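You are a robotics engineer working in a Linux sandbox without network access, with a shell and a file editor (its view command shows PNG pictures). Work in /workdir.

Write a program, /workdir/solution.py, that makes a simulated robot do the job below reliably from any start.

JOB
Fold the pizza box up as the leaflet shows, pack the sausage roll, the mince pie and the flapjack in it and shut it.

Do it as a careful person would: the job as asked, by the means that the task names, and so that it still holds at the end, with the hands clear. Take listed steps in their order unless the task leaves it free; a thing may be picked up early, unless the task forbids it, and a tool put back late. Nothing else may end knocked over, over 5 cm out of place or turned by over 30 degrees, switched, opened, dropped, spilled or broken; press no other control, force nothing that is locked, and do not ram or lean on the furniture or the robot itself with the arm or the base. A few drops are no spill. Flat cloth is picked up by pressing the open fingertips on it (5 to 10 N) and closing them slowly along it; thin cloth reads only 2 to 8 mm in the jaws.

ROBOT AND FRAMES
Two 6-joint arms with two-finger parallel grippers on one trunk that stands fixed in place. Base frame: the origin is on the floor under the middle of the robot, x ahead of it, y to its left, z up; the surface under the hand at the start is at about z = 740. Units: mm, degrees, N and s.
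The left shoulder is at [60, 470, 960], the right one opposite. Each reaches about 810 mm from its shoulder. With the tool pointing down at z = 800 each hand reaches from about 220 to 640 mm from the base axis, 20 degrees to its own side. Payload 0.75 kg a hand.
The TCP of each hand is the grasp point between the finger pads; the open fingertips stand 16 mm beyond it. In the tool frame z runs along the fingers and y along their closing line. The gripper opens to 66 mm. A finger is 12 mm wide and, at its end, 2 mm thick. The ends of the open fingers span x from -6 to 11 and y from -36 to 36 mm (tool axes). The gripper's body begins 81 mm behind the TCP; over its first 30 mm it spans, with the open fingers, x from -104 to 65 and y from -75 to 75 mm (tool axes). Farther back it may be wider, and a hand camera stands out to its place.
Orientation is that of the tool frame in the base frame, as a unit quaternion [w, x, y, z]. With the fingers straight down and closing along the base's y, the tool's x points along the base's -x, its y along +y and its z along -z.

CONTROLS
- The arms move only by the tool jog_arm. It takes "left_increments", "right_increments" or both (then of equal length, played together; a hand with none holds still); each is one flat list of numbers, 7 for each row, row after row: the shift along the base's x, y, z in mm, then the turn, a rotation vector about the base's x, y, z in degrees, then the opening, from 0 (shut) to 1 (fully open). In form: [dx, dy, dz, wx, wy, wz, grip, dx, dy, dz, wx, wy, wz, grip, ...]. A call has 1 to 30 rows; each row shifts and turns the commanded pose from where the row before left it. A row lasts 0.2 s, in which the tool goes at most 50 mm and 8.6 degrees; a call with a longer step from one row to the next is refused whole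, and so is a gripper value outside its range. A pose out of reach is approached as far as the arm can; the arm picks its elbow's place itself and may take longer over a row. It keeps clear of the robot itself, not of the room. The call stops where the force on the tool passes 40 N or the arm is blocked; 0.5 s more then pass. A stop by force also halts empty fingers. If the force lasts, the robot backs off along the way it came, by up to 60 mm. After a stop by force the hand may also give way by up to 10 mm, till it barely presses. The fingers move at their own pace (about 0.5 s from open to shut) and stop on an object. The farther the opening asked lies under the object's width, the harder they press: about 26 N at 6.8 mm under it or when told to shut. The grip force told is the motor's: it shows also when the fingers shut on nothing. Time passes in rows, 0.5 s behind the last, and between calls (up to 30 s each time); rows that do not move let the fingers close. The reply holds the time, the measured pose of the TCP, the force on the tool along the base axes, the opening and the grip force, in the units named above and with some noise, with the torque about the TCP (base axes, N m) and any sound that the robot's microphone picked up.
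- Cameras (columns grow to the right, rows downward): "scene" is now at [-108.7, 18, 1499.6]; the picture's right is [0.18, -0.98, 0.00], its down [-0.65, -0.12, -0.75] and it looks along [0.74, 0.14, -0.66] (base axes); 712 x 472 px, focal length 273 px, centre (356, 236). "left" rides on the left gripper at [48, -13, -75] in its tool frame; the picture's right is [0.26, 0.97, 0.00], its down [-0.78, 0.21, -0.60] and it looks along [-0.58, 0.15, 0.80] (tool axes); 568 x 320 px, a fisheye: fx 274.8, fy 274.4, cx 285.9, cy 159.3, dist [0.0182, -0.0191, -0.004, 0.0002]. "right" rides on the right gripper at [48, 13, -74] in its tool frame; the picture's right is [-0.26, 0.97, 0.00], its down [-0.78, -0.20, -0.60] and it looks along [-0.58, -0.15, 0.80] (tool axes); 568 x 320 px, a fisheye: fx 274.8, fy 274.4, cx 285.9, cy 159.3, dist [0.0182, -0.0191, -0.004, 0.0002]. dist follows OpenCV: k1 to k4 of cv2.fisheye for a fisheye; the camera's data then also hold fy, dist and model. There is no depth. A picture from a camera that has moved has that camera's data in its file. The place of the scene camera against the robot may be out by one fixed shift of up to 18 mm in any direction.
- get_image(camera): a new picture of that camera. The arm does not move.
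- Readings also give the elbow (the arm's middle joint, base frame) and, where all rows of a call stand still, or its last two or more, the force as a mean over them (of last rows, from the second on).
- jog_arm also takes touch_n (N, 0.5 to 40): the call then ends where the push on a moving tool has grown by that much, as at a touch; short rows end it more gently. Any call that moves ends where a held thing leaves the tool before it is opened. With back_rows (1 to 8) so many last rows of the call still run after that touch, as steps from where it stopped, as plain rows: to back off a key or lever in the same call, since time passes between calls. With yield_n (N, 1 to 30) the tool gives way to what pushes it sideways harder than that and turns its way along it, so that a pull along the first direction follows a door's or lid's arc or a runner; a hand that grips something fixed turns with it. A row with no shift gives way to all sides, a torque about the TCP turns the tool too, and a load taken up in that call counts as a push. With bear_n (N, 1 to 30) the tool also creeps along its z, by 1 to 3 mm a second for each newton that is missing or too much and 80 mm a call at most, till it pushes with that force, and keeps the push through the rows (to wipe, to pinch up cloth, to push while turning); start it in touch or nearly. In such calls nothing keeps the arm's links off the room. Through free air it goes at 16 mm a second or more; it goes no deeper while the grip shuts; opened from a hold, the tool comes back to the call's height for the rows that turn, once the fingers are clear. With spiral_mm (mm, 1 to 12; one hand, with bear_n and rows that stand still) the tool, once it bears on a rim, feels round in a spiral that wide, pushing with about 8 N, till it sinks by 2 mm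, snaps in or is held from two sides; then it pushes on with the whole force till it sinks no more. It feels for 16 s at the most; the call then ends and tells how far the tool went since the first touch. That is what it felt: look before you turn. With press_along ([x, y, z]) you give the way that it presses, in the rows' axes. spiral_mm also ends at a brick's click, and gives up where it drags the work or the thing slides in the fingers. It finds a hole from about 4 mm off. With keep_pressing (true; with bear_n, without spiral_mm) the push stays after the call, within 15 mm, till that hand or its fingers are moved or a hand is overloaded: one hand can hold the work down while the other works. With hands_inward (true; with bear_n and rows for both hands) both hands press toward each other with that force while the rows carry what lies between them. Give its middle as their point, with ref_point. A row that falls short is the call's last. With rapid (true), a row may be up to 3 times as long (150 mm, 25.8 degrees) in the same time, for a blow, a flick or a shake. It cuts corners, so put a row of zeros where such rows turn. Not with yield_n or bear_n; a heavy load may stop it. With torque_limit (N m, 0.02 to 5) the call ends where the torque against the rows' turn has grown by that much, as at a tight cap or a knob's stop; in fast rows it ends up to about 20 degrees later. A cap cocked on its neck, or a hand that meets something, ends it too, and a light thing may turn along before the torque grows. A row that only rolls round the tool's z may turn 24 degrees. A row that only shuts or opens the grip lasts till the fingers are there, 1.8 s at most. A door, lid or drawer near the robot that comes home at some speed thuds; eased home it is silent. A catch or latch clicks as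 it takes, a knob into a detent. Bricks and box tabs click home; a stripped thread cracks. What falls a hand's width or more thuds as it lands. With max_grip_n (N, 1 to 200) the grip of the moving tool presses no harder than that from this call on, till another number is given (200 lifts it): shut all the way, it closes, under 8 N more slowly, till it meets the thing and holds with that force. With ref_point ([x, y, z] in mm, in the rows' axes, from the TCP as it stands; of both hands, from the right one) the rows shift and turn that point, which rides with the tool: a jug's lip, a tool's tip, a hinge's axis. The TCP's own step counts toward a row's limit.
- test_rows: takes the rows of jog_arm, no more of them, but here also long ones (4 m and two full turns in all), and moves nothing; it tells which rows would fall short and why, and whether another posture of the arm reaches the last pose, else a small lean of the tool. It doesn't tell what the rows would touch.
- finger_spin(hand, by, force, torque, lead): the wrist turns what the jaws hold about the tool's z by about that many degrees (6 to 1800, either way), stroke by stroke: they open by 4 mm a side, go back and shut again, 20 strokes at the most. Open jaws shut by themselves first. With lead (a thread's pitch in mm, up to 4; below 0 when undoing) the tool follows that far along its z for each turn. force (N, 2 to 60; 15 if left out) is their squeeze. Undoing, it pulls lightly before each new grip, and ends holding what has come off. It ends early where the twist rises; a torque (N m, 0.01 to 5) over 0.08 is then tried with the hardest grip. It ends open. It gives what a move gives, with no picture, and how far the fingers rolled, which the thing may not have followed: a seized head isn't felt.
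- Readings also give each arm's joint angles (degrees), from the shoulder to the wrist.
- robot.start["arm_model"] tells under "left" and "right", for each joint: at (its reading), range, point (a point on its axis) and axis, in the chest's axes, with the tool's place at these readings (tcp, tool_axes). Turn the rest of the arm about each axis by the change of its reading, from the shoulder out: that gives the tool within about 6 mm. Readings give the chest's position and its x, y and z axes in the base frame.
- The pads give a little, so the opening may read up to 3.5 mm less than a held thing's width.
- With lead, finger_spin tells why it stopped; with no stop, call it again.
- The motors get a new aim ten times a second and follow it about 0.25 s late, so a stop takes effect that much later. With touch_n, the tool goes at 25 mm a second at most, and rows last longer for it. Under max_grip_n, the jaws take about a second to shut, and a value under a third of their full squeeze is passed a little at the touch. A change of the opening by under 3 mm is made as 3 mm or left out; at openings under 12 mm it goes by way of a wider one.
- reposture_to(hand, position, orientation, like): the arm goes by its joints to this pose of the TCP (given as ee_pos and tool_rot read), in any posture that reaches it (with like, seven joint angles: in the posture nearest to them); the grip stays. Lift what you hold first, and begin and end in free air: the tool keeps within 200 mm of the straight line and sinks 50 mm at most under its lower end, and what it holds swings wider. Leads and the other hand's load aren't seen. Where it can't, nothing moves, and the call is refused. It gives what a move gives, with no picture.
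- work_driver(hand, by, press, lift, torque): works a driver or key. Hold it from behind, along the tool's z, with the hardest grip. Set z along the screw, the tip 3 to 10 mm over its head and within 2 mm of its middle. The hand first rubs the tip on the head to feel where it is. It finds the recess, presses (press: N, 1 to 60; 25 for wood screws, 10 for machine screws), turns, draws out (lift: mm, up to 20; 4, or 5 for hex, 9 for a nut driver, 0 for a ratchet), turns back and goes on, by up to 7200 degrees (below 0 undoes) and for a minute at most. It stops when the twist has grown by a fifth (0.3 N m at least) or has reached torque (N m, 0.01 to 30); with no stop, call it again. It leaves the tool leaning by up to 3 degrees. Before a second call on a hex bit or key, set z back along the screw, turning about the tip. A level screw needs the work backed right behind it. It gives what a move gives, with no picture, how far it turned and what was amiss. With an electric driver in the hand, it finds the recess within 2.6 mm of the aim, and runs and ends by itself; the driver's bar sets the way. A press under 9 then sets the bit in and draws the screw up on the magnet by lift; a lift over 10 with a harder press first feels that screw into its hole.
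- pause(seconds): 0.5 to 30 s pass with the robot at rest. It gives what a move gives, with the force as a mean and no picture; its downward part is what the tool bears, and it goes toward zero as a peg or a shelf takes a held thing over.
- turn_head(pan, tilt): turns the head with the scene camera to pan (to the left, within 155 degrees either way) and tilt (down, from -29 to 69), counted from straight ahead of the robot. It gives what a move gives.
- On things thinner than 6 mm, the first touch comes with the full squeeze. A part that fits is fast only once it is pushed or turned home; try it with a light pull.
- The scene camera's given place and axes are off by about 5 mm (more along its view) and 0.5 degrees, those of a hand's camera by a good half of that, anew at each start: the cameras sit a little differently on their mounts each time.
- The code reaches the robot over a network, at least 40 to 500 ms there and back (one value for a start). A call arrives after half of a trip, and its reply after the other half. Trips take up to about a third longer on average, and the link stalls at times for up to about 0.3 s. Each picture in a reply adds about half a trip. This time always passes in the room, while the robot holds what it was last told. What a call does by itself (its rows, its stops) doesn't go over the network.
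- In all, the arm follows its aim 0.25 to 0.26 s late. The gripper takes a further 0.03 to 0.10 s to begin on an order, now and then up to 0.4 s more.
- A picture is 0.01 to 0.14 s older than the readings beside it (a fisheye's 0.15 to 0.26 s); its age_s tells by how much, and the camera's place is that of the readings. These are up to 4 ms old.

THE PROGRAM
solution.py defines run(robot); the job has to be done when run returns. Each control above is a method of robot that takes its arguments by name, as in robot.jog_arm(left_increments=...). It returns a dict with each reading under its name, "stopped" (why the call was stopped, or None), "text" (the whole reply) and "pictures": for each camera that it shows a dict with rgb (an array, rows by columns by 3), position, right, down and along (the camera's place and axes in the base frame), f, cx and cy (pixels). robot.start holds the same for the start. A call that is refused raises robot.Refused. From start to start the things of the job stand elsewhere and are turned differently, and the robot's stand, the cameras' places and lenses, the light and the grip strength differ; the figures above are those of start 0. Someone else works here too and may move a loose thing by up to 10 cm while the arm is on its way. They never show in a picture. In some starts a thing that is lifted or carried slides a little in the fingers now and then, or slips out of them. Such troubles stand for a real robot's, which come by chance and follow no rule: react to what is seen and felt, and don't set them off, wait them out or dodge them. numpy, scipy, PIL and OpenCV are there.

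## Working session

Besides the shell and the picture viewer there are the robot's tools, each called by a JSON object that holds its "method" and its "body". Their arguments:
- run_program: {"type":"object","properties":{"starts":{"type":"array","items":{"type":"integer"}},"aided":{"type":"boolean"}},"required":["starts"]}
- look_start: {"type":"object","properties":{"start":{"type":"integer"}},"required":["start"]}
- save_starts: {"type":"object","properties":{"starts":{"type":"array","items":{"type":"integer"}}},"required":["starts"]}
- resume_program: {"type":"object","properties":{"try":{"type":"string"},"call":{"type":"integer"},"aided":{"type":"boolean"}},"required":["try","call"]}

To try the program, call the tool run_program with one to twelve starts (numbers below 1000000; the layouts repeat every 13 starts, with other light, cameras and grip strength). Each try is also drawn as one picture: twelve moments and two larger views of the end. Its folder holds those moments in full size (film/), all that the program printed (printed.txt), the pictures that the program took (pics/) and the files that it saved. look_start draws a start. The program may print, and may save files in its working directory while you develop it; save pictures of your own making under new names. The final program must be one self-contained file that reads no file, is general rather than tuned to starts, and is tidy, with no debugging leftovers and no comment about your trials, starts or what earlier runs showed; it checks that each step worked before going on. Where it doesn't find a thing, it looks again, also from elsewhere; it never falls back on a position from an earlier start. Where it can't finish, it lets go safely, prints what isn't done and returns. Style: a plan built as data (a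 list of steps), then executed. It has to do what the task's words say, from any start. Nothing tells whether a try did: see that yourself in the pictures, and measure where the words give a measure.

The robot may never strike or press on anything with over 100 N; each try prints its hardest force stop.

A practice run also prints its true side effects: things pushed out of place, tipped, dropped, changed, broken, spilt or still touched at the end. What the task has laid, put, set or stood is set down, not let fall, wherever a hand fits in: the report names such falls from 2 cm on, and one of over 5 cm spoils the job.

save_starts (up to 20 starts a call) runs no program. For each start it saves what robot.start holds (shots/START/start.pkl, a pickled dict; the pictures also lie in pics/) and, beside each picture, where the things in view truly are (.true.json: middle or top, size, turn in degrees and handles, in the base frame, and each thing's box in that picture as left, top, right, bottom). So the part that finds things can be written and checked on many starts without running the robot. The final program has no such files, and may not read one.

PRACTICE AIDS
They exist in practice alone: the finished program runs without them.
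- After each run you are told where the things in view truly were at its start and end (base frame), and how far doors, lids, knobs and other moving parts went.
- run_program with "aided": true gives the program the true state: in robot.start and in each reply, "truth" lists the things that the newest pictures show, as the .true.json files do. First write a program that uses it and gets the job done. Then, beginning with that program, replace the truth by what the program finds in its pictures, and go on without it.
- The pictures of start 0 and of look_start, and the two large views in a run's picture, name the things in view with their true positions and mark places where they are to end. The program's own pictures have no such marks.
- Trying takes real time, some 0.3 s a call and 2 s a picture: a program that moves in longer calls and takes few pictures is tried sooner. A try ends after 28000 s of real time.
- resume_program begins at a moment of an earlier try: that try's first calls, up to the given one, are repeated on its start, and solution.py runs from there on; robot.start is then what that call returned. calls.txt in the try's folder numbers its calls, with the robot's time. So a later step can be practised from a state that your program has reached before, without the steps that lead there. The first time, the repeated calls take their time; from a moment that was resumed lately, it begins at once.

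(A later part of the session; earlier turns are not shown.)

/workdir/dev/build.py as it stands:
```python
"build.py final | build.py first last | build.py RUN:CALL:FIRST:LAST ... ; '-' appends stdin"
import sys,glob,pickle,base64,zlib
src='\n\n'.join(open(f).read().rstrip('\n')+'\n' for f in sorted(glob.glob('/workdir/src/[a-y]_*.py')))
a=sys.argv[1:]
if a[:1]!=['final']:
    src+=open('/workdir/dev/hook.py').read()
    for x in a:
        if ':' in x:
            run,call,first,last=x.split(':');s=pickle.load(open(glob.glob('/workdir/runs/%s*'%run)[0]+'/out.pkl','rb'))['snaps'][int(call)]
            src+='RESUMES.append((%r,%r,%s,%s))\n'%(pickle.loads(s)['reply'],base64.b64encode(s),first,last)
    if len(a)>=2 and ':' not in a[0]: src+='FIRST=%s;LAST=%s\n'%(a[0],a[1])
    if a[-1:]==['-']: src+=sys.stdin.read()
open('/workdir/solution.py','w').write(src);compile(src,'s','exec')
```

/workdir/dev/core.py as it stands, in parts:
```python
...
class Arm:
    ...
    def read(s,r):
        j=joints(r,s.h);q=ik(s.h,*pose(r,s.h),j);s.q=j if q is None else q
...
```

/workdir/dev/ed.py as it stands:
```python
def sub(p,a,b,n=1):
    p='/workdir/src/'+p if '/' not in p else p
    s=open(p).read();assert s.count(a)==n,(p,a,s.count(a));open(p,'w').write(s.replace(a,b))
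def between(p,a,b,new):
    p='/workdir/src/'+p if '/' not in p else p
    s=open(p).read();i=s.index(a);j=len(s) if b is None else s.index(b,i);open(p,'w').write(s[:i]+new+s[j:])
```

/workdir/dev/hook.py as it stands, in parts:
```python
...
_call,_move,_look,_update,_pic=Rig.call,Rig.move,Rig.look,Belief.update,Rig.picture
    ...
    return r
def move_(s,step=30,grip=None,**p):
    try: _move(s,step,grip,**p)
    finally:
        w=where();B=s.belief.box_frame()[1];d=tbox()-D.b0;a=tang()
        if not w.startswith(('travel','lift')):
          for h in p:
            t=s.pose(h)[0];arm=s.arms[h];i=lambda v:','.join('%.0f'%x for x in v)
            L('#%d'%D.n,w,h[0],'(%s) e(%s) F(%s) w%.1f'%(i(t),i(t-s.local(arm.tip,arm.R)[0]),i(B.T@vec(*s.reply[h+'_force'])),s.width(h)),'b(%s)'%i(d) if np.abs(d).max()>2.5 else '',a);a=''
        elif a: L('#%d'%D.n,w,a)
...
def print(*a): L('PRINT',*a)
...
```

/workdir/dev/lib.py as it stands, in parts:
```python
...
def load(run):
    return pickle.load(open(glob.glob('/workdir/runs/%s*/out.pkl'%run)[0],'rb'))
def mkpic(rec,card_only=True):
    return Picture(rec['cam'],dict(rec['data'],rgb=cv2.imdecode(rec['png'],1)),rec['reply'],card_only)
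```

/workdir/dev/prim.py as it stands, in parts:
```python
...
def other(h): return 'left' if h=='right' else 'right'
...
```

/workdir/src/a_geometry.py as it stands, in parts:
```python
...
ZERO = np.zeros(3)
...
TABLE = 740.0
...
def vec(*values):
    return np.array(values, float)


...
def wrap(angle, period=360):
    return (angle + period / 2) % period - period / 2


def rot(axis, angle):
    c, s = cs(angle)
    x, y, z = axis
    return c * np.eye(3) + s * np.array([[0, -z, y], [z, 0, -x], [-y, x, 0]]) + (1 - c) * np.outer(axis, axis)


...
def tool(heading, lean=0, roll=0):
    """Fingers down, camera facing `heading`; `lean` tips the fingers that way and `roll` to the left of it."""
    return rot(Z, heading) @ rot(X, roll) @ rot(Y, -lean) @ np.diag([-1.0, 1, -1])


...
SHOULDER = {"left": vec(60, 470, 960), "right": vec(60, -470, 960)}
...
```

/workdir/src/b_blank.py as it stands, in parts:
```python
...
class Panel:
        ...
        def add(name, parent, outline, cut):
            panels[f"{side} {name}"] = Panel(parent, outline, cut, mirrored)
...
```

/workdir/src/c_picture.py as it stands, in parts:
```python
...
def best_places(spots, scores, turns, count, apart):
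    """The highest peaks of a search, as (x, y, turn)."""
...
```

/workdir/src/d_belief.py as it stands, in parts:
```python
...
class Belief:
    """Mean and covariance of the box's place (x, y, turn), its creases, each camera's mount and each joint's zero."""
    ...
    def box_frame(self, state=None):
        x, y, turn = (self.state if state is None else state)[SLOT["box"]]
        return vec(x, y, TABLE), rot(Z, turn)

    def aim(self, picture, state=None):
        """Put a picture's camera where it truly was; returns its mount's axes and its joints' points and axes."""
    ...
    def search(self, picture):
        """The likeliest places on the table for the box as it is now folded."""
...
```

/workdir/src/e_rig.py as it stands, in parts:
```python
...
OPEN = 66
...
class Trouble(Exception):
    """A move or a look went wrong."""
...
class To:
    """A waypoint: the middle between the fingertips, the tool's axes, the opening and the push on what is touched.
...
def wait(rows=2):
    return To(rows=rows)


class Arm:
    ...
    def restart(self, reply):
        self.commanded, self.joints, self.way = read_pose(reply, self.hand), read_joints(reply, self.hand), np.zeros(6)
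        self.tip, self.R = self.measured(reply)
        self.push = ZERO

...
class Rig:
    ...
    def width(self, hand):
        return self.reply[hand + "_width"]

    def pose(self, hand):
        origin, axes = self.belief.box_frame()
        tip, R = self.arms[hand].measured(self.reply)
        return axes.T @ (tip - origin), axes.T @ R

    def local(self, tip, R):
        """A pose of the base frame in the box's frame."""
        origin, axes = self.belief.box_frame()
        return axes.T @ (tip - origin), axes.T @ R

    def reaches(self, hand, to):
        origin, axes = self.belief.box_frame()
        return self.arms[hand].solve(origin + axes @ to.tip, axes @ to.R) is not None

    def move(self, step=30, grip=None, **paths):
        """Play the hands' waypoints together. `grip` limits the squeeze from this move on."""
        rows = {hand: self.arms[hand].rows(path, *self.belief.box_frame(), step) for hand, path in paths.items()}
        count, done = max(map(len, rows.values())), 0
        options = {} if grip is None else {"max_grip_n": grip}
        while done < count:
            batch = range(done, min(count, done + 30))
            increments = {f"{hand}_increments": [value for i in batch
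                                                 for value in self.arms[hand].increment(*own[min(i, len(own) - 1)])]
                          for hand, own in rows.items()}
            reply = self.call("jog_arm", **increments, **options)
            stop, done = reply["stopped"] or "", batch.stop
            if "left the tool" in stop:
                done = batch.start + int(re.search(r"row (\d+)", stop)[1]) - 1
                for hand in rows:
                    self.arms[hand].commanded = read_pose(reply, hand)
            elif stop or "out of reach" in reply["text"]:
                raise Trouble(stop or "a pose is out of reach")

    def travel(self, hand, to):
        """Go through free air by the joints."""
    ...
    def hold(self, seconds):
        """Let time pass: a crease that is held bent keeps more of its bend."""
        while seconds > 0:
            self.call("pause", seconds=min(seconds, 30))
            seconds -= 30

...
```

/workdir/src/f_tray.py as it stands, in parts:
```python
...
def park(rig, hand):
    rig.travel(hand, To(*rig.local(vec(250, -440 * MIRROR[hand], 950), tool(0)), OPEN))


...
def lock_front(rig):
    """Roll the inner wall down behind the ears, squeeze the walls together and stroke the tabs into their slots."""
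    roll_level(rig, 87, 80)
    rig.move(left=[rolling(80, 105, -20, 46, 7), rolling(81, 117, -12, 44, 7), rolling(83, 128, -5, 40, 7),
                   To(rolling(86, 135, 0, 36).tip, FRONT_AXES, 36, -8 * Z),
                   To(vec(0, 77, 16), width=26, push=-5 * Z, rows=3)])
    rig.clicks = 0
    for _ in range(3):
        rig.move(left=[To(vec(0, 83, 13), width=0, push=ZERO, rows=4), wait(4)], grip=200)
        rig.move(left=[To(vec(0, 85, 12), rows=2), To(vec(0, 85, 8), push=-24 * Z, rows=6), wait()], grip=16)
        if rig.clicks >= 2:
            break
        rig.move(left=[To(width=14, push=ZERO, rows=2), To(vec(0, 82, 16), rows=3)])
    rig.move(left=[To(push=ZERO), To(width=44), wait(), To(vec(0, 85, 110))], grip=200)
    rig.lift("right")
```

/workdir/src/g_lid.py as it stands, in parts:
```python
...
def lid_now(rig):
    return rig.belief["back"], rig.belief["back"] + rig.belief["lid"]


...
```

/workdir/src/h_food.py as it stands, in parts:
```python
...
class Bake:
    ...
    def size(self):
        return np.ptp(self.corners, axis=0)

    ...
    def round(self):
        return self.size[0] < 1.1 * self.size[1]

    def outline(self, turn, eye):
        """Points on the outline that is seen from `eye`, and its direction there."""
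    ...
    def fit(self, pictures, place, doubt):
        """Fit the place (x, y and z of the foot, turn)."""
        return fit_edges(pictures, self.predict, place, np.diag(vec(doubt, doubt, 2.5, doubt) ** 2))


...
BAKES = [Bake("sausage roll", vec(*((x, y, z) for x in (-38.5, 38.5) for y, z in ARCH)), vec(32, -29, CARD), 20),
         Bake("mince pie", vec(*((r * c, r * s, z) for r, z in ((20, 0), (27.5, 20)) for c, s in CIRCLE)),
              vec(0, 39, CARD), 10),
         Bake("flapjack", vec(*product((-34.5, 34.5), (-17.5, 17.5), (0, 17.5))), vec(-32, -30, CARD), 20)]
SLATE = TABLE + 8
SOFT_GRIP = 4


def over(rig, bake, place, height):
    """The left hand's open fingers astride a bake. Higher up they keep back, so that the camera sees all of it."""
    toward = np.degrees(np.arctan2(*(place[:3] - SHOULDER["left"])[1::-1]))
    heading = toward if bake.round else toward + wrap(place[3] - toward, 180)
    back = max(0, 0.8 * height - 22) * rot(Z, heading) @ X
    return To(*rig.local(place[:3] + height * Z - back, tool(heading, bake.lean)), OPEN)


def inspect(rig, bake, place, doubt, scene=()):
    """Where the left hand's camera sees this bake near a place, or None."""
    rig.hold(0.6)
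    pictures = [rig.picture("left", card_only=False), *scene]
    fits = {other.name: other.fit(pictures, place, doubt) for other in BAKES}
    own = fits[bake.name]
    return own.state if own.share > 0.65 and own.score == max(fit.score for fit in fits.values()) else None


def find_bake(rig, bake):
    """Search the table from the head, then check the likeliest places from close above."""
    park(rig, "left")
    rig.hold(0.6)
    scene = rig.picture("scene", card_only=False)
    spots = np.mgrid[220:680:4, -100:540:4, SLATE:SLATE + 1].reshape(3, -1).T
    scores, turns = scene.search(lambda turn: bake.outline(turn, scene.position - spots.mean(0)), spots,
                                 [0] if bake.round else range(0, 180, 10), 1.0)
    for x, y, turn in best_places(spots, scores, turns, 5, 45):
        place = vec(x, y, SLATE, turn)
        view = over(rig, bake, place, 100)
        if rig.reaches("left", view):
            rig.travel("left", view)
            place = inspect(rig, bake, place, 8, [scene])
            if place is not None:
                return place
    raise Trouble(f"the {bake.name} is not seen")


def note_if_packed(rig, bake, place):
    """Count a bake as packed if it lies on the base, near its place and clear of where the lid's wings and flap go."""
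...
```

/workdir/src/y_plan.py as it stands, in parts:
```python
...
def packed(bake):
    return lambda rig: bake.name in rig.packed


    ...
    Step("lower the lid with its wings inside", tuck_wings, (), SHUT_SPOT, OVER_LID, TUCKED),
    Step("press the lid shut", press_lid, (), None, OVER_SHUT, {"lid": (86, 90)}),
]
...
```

View /workdir/runs/063_start0/film.png

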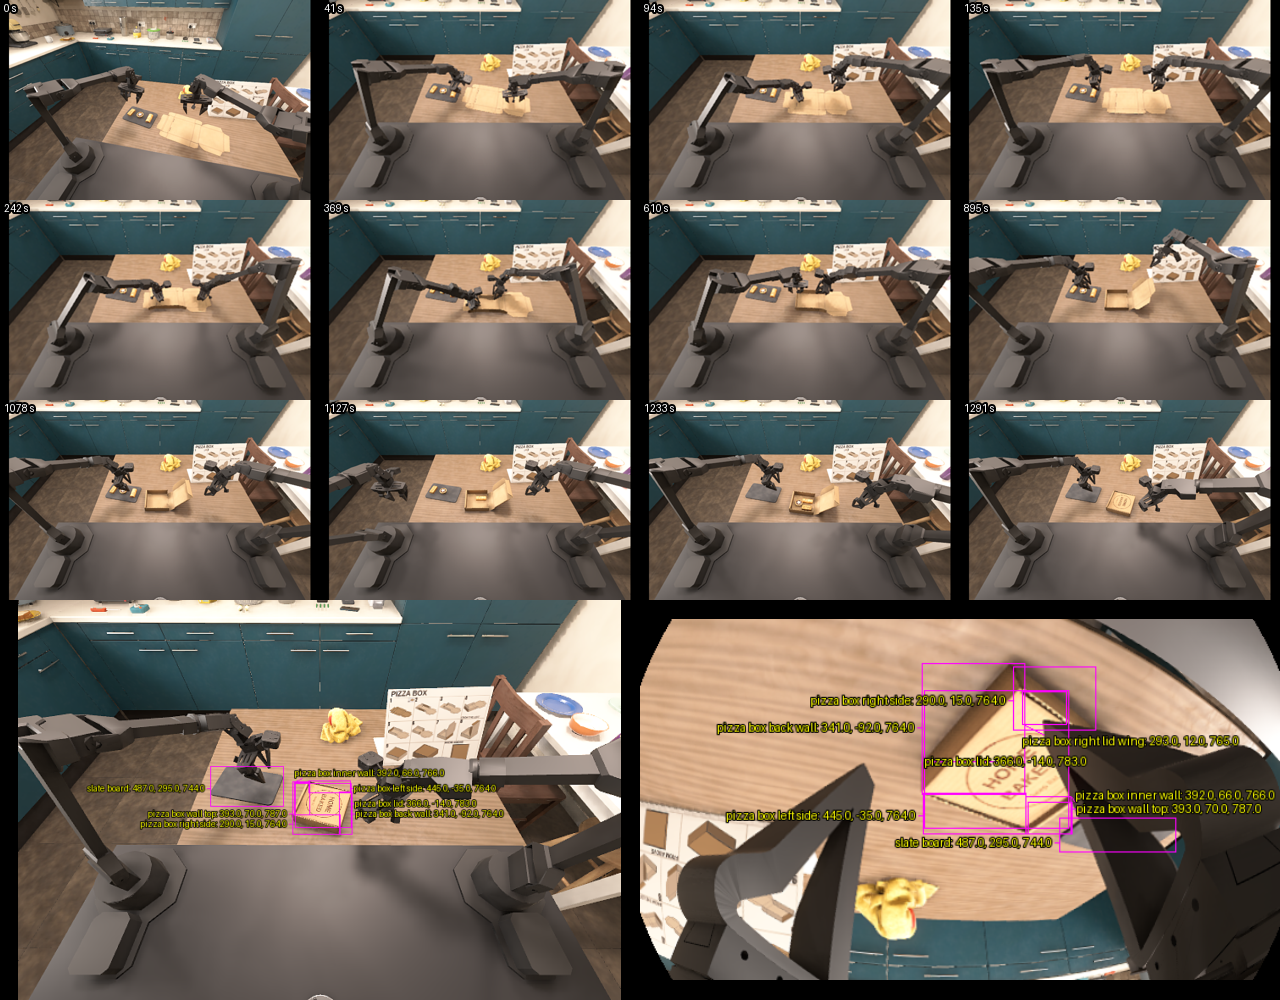

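```bash
cd /workdir; python - <<'E'
exec(open('dev/ed.py').read())
between('f_tray.py','                   To(vec(0, 77, 16), width=26','    rig.move(left=[To(push=ZERO), To(width=44), wait(), To(vec(0, 85, 110))]','''                   To(vec(0, 77, 12), width=26, push=-5 * Z, rows=3)])
    rig.clicks = 0
    for _ in range(4):
        rig.move(left=[To(vec(0, 84, 11), width=0, push=-5 * Z, rows=4), wait(4)], grip=200)
        rig.move(left=[To(vec(0, 85, 11), rows=2), To(vec(0, 85, 7), push=-24 * Z, rows=6), wait()], grip=16)
        if rig.clicks >= 2:
            break
        rig.move(left=[To(width=14, push=ZERO, rows=2), To(vec(0, 82, 11), rows=3)])
''')
sub('e_rig.py','''    def move(self, step=30, grip=None, **paths):
        """Play the hands' waypoints together. `grip` limits the squeeze from this move on."""''','''    def move(self, step=30, grip=None, carrying=False, **paths):
        """Play the hands' waypoints together. `grip` limits the squeeze from this move on.

        Card that springs off a finger stops the arm like a lost load; unless `carrying`, the move then goes on.
        """''')
sub('e_rig.py','if "left the tool" in stop:','if "left the tool" in stop and not carrying:')
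sub('dev/hook.py','def move_(s,step=30,grip=None,**p):\n    try: _move(s,step,grip,**p)','def move_(s,step=30,grip=None,carrying=False,**p):\n    try: _move(s,step,grip,carrying,**p)')
sub('h_food.py','vec(doubt, doubt, 2.5, doubt)','vec(doubt, doubt, 0.5 * doubt, doubt)')
between('h_food.py','SLATE = TABLE + 8',None,'''SOFT_GRIP = 4
BOARD = TABLE + 8


def over(rig, bake, place, height):
    """The left hand's open fingers astride a bake. Higher up they keep back, so that the camera sees all of it."""
    toward = np.degrees(np.arctan2(*(place[:3] - SHOULDER["left"])[1::-1]))
    heading = toward if bake.round else toward + wrap(place[3] - toward, 180)
    back = max(0, 0.8 * height - 22) * rot(Z, heading) @ X
    return To(*rig.local(place[:3] + height * Z - back, tool(heading, bake.lean)), OPEN)


def inspect(rig, bake, place, doubt, scene=()):
    """Where the left hand's camera sees this bake near a place, or None."""
    rig.hold(0.6)
    pictures = [rig.picture("left", card_only=False), *scene]
    fits = {other.name: other.fit(pictures, place, doubt) for other in BAKES}
    own = fits[bake.name]
    return own.state if own.share > 0.65 and own.score == max(fit.score for fit in fits.values()) else None


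def sightings(rig, bake, camera, middle, extent, count):
    """A new picture, and the places around `middle` where it most likely shows a bake."""
    rig.hold(0.6)
    picture = rig.picture(camera, card_only=False)
    spots = vec(*middle, BOARD) + np.mgrid[-extent:extent:4, -extent:extent:4, :1].reshape(3, -1).T
    spots = spots[spots[:, 0] > 200]
    scores, turns = picture.search(lambda turn: bake.outline(turn, picture.position - spots.mean(0)), spots,
                                   [0] if bake.round else range(0, 180, 10), 1.0 if camera == "scene" else 2.5)
    return picture, [vec(x, y, BOARD - 2, turn) for x, y, turn in best_places(spots, scores, turns, count, 45)]


def find_bake(rig, bake):
    """Search from the head, failing that from the hand, and check the likeliest places from close above."""
    for middle in (None, rig.belief["box"][:2], (420, 190), (420, 350), (540, 120)):
        if middle is None:
            park(rig, "left")
            scene, places = sightings(rig, bake, "scene", (380, 220), 300, 5)
        else:
            view = To(*rig.local(vec(middle[0] - 100, middle[1] + 60, TABLE + 150), tool(-30, 10)), OPEN)
            rig.travel("left", view)
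            places = sightings(rig, bake, "left", middle, 130, 3)[1]
        for place in places:
            view = over(rig, bake, place, 100)
            if rig.reaches("left", view):
                rig.travel("left", view)
                place = inspect(rig, bake, place, 8, [scene] if middle is None else [])
                if place is not None:
                    return place
    raise Trouble(f"the {bake.name} is not seen")


def note_if_packed(rig, bake, place):
    """Count a bake as packed if it lies on the base, near its place and clear of where the lid's wings and flap go."""
    if place is not None:
        foot, R = rig.local(place[:3], rot(Z, place[3]))
        if np.abs(foot + bake.corners @ R.T)[:, :2].max() < 73 and np.linalg.norm(foot - bake.spot) < 14:
            rig.packed.add(bake.name)
    return bake.name in rig.packed


def holds(rig, bake):
    return abs(rig.width("left") + 3 - bake.size[1]) < 7


def carry(rig, bake, goal):
    """Take the held bake to a goal, keeping low except to cross the front wall."""
    tip, way = rig.pose("left")[0], []
    inside = [point[1] < 140 and abs(point[0]) < 130 for point in (tip, goal.tip)]
    start, end = (vec(*point[:2], 64 if high else 46) for point, high in zip((tip, goal.tip), inside))
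    if inside == [False, True]:
        way = [To(vec(end[0], 150, 46), goal.R, rows=6), To(vec(end[0], 140, 64), rows=2)]
    rig.move(left=[To(start, rows=4), *way, To(end, goal.R, rows=5), wait()], step=20, carrying=True)
    if not holds(rig, bake):
        raise Trouble(f"the {bake.name} has slipped")
    rig.move(left=[To(goal.tip + 15 * Z, rows=4), wait(), To(goal.tip, rows=3), wait()], step=20, carrying=True)
    rig.move(left=[To(width=min(OPEN, rig.width("left") + 10)), wait(3), To(goal.tip + 60 * Z, rows=4)])


def pack(rig, bake):
    """Take a bake softly and set it down in its place; if something is in the way, put it back."""
    place = find_bake(rig, bake)
    if note_if_packed(rig, bake, place):
        return
    rig.move(left=[over(rig, bake, place, 48), wait()])
    place = inspect(rig, bake, place, 4)
    if place is None:
        raise Trouble(f"the {bake.name} has moved")
    grasp = over(rig, bake, place, 6)
    rig.move(left=[To(grasp.tip + 42 * Z, grasp.R, min(OPEN, bake.size[1] + 20), rows=2), wait(),
                   To(grasp.tip, rows=5), wait()])
    rig.move(left=[To(width=0), wait(6)], grip=SOFT_GRIP)
    if not holds(rig, bake):
        raise Trouble(f"the fingers missed the {bake.name}")
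    try:
        carry(rig, bake, To(bake.spot + 5 * Z, tool(-90, bake.lean)))
    except Trouble:
        if holds(rig, bake):
            rig.arms["left"].restart(rig.reply)
            carry(rig, bake, grasp)
        raise
    rig.move(left=To(bake.spot + vec(0, 58, 100), width=OPEN, rows=4), grip=200)
    origin, axes = rig.belief.box_frame()
    note_if_packed(rig, bake, inspect(rig, bake, vec(*origin + axes @ bake.spot, rig.belief["box"][2] + 90), 6))
''')
sub('y_plan.py','''OVER_SHUT, {"lid": (86, 90)}),''','''OVER_SHUT, {"lid": (0, 90)},
         lambda rig: lid_now(rig)[1] > 175),''')
E
cat > dev/f4.py <<'E'
exec(open('/workdir/dev/lib.py').read())
d=load('063_start0')
for rec in d['pics']:
    if rec['cam']!='left': continue
    b=Belief();b.state=rec['state'];p=mkpic(rec,False);b.aim(p)
    out=[]
    for bake in BAKES:
        t=rec['truth'].get(bake.name)
        if not t: continue
        mid=vec(*t['centre'][:2])+(30,-40)
        if np.linalg.norm(p.position[:2]-mid)>200 or p.position[2]<900: continue
        spots=vec(*mid,BOARD)+np.mgrid[-130:130:4,-130:130:4,:1].reshape(3,-1).T
        t0=time.time();sc,tu=p.search(lambda turn:bake.outline(turn,p.position-spots.mean(0)),spots,[0] if bake.round else range(0,180,10),2.5)
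        pl=best_places(spots,sc,tu,3,45)
        out.append((bake.name[:4],[int(np.linalg.norm(q[:2]+(7.5,.5)-t['centre'][:2])) for q in pl]))
    print(rec['n'],p.position.round(),out)
E
python dev/f4.py
```

```text
414 [329. 221. 918.] [('saus', [1, 82, 120]), ('minc', [1, 78, 99])]
417 [371. 211. 864.] []
427 [403. 124. 912.] [('saus', [2, 71, 43]), ('minc', [171, 210, 178])]
431 [370. 272. 972.] [('minc', [102, 163, 122]), ('flap', [151, 153, 165])]
439 [363. 330. 930.] [('minc', [2, 49, 53]), ('flap', [2, 61, 43])]
442 [402. 312. 874.] []
452 [370. 181. 925.] [('minc', [6, 57, 55])]
456 [369. 273. 971.] [('flap', [158, 159, 181])]
464 [370. 414. 917.] [('flap', [1, 46, 93])]
467 [407. 391. 862.] []
477 [340. 124. 909.] [('minc', [54, 53, 7]), ('flap', [2, 59, 142])]
481 [369. 273. 972.] []
494 [391. 227. 972.] []
510 [390. 226. 975.] []
521 [395. 255. 960.] []
```

```bash
cd /workdir; cat dev/dry2.py | head -50; python dev/build.py 0 None
```

```text
exec(open('/workdir/dev/lib.py').read())
class Fake:
    class Refused(Exception): pass
    def __init__(s):
        s.q={h:inverse(h,vec(350,-200*MIRROR[h],1000),tool(0)) for h in HANDS};s.p={h:forward(h,s.q[h]) for h in HANDS};s.w={h:66 for h in HANDS};s.t=0;s.start=s.rep();s.reset()
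    def reset(s): s.st={h:[999,999,0,0,0] for h in HANDS}
    def rep(s):
        r=dict(stopped=None,text='',heard='click, click',t=s.t)
        for h in HANDS:
            p,R=s.p[h];x,y,z,w=Rotation.from_matrix(R).as_quat();r.update({h+'_ee_pos':p,h+'_tool_rot':[w,x,y,z],h+'_joint angles':np.insert(s.q[h],2,0),h+'_width':max(s.w[h],s.minw),h+'_force':[0,0,20],h+'_ft_torque':[0,-.3,0]})
        return r
    minw=2
    def go(s,h,p,R,jump=False,like=None):
        q=inverse(h,p,R,s.q[h] if like is None else like)
        if q is None: print('   cmd unreachable',h,p);return
        st=s.st[h];m=np.minimum(q-LOWEST,HIGHEST-q)
        if m.min()<st[0]: st[0]=m.min();st[4]=m.argmin()+1
        st[1]=min(st[1],q[4]);st[3]=max(st[3],np.linalg.norm(p-199.75*R[:,2]-SHOULDER[h]))
        if not jump: st[2]=max(st[2],np.abs(q-s.q[h]).max())
        s.q[h]=q;s.p[h]=p,R
    def jog_arm(s,**k):
        for h in HANDS:
            rows=np.reshape(k.get(h+'_increments',[]),(-1,7));s.t+=len(rows)*.2
            for r in rows: s.go(h,s.p[h][0]+r[:3],from_rotvec(r[3:6])@s.p[h][1]);s.w[h]=r[6]*66
        return s.rep()
    def reposture_to(s,hand,position,orientation,like):
        w,x,y,z=orientation;s.go(hand,vec(*position),Rotation.from_quat([x,y,z,w]).as_matrix(),True,np.delete(like,2));s.t+=2;return s.rep()
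    def pause(s,seconds): s.t+=seconds;return s.rep()
    def turn_head(s,**k): return s.rep()
def look(s,views,bent=None):
    for h,to in views.items():
        if s.reaches(h,to): s.travel(h,to)
        else: print('   view unreachable',h,to.tip)
    for n,v in (bent or {}).items(): s.belief.expect(n,v,1)
Belief.update=lambda *a:True;Rig.pictures=lambda s,v:look(s,v) or [];Rig.look=look;Rig.locate=lambda *a:True;Rig.picture=lambda *a:None
def find_bake(rig,bake):
    p=vec(*{'s':(470,212),'m':(487,295),'f':(505,378)}[bake.name[0]],748,-10);rig.travel('left',over(rig,bake,p,100));rig.robot.minw=bake.width-3;return p
def inspect(rig,bake,place,*a): return place
_gf=grip_front
def grip_front(rig): rig.robot.minw=8;_gf(rig)
if __name__=='__main__':
    a=[float(x) for x in sys.argv[1:]];f=Fake();rig=Rig(f);rig.belief.expect('box',a[:3] or (430,-50,10),1)
    if 'dry_setup' in globals(): dry_setup(rig)
    for i,step in enumerate(PLAN):
        f.reset()
        try: bring(rig,step.spot);step.act(rig,*step.args);step.views and rig.look(step.views,{n:v[1] for n,v in step.bends.items()})
        except Trouble as e: print('   TROUBLE',e)
        print(i,step.name[:30].ljust(30),'t%.0f'%f.t,*['%s: lim %.0f(j%d) q5 %.0f step %.0f reach %.0f'%(h[0],v[0],v[4],*v[1:4]) for h,v in f.st.items() if v[0]<999])
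```

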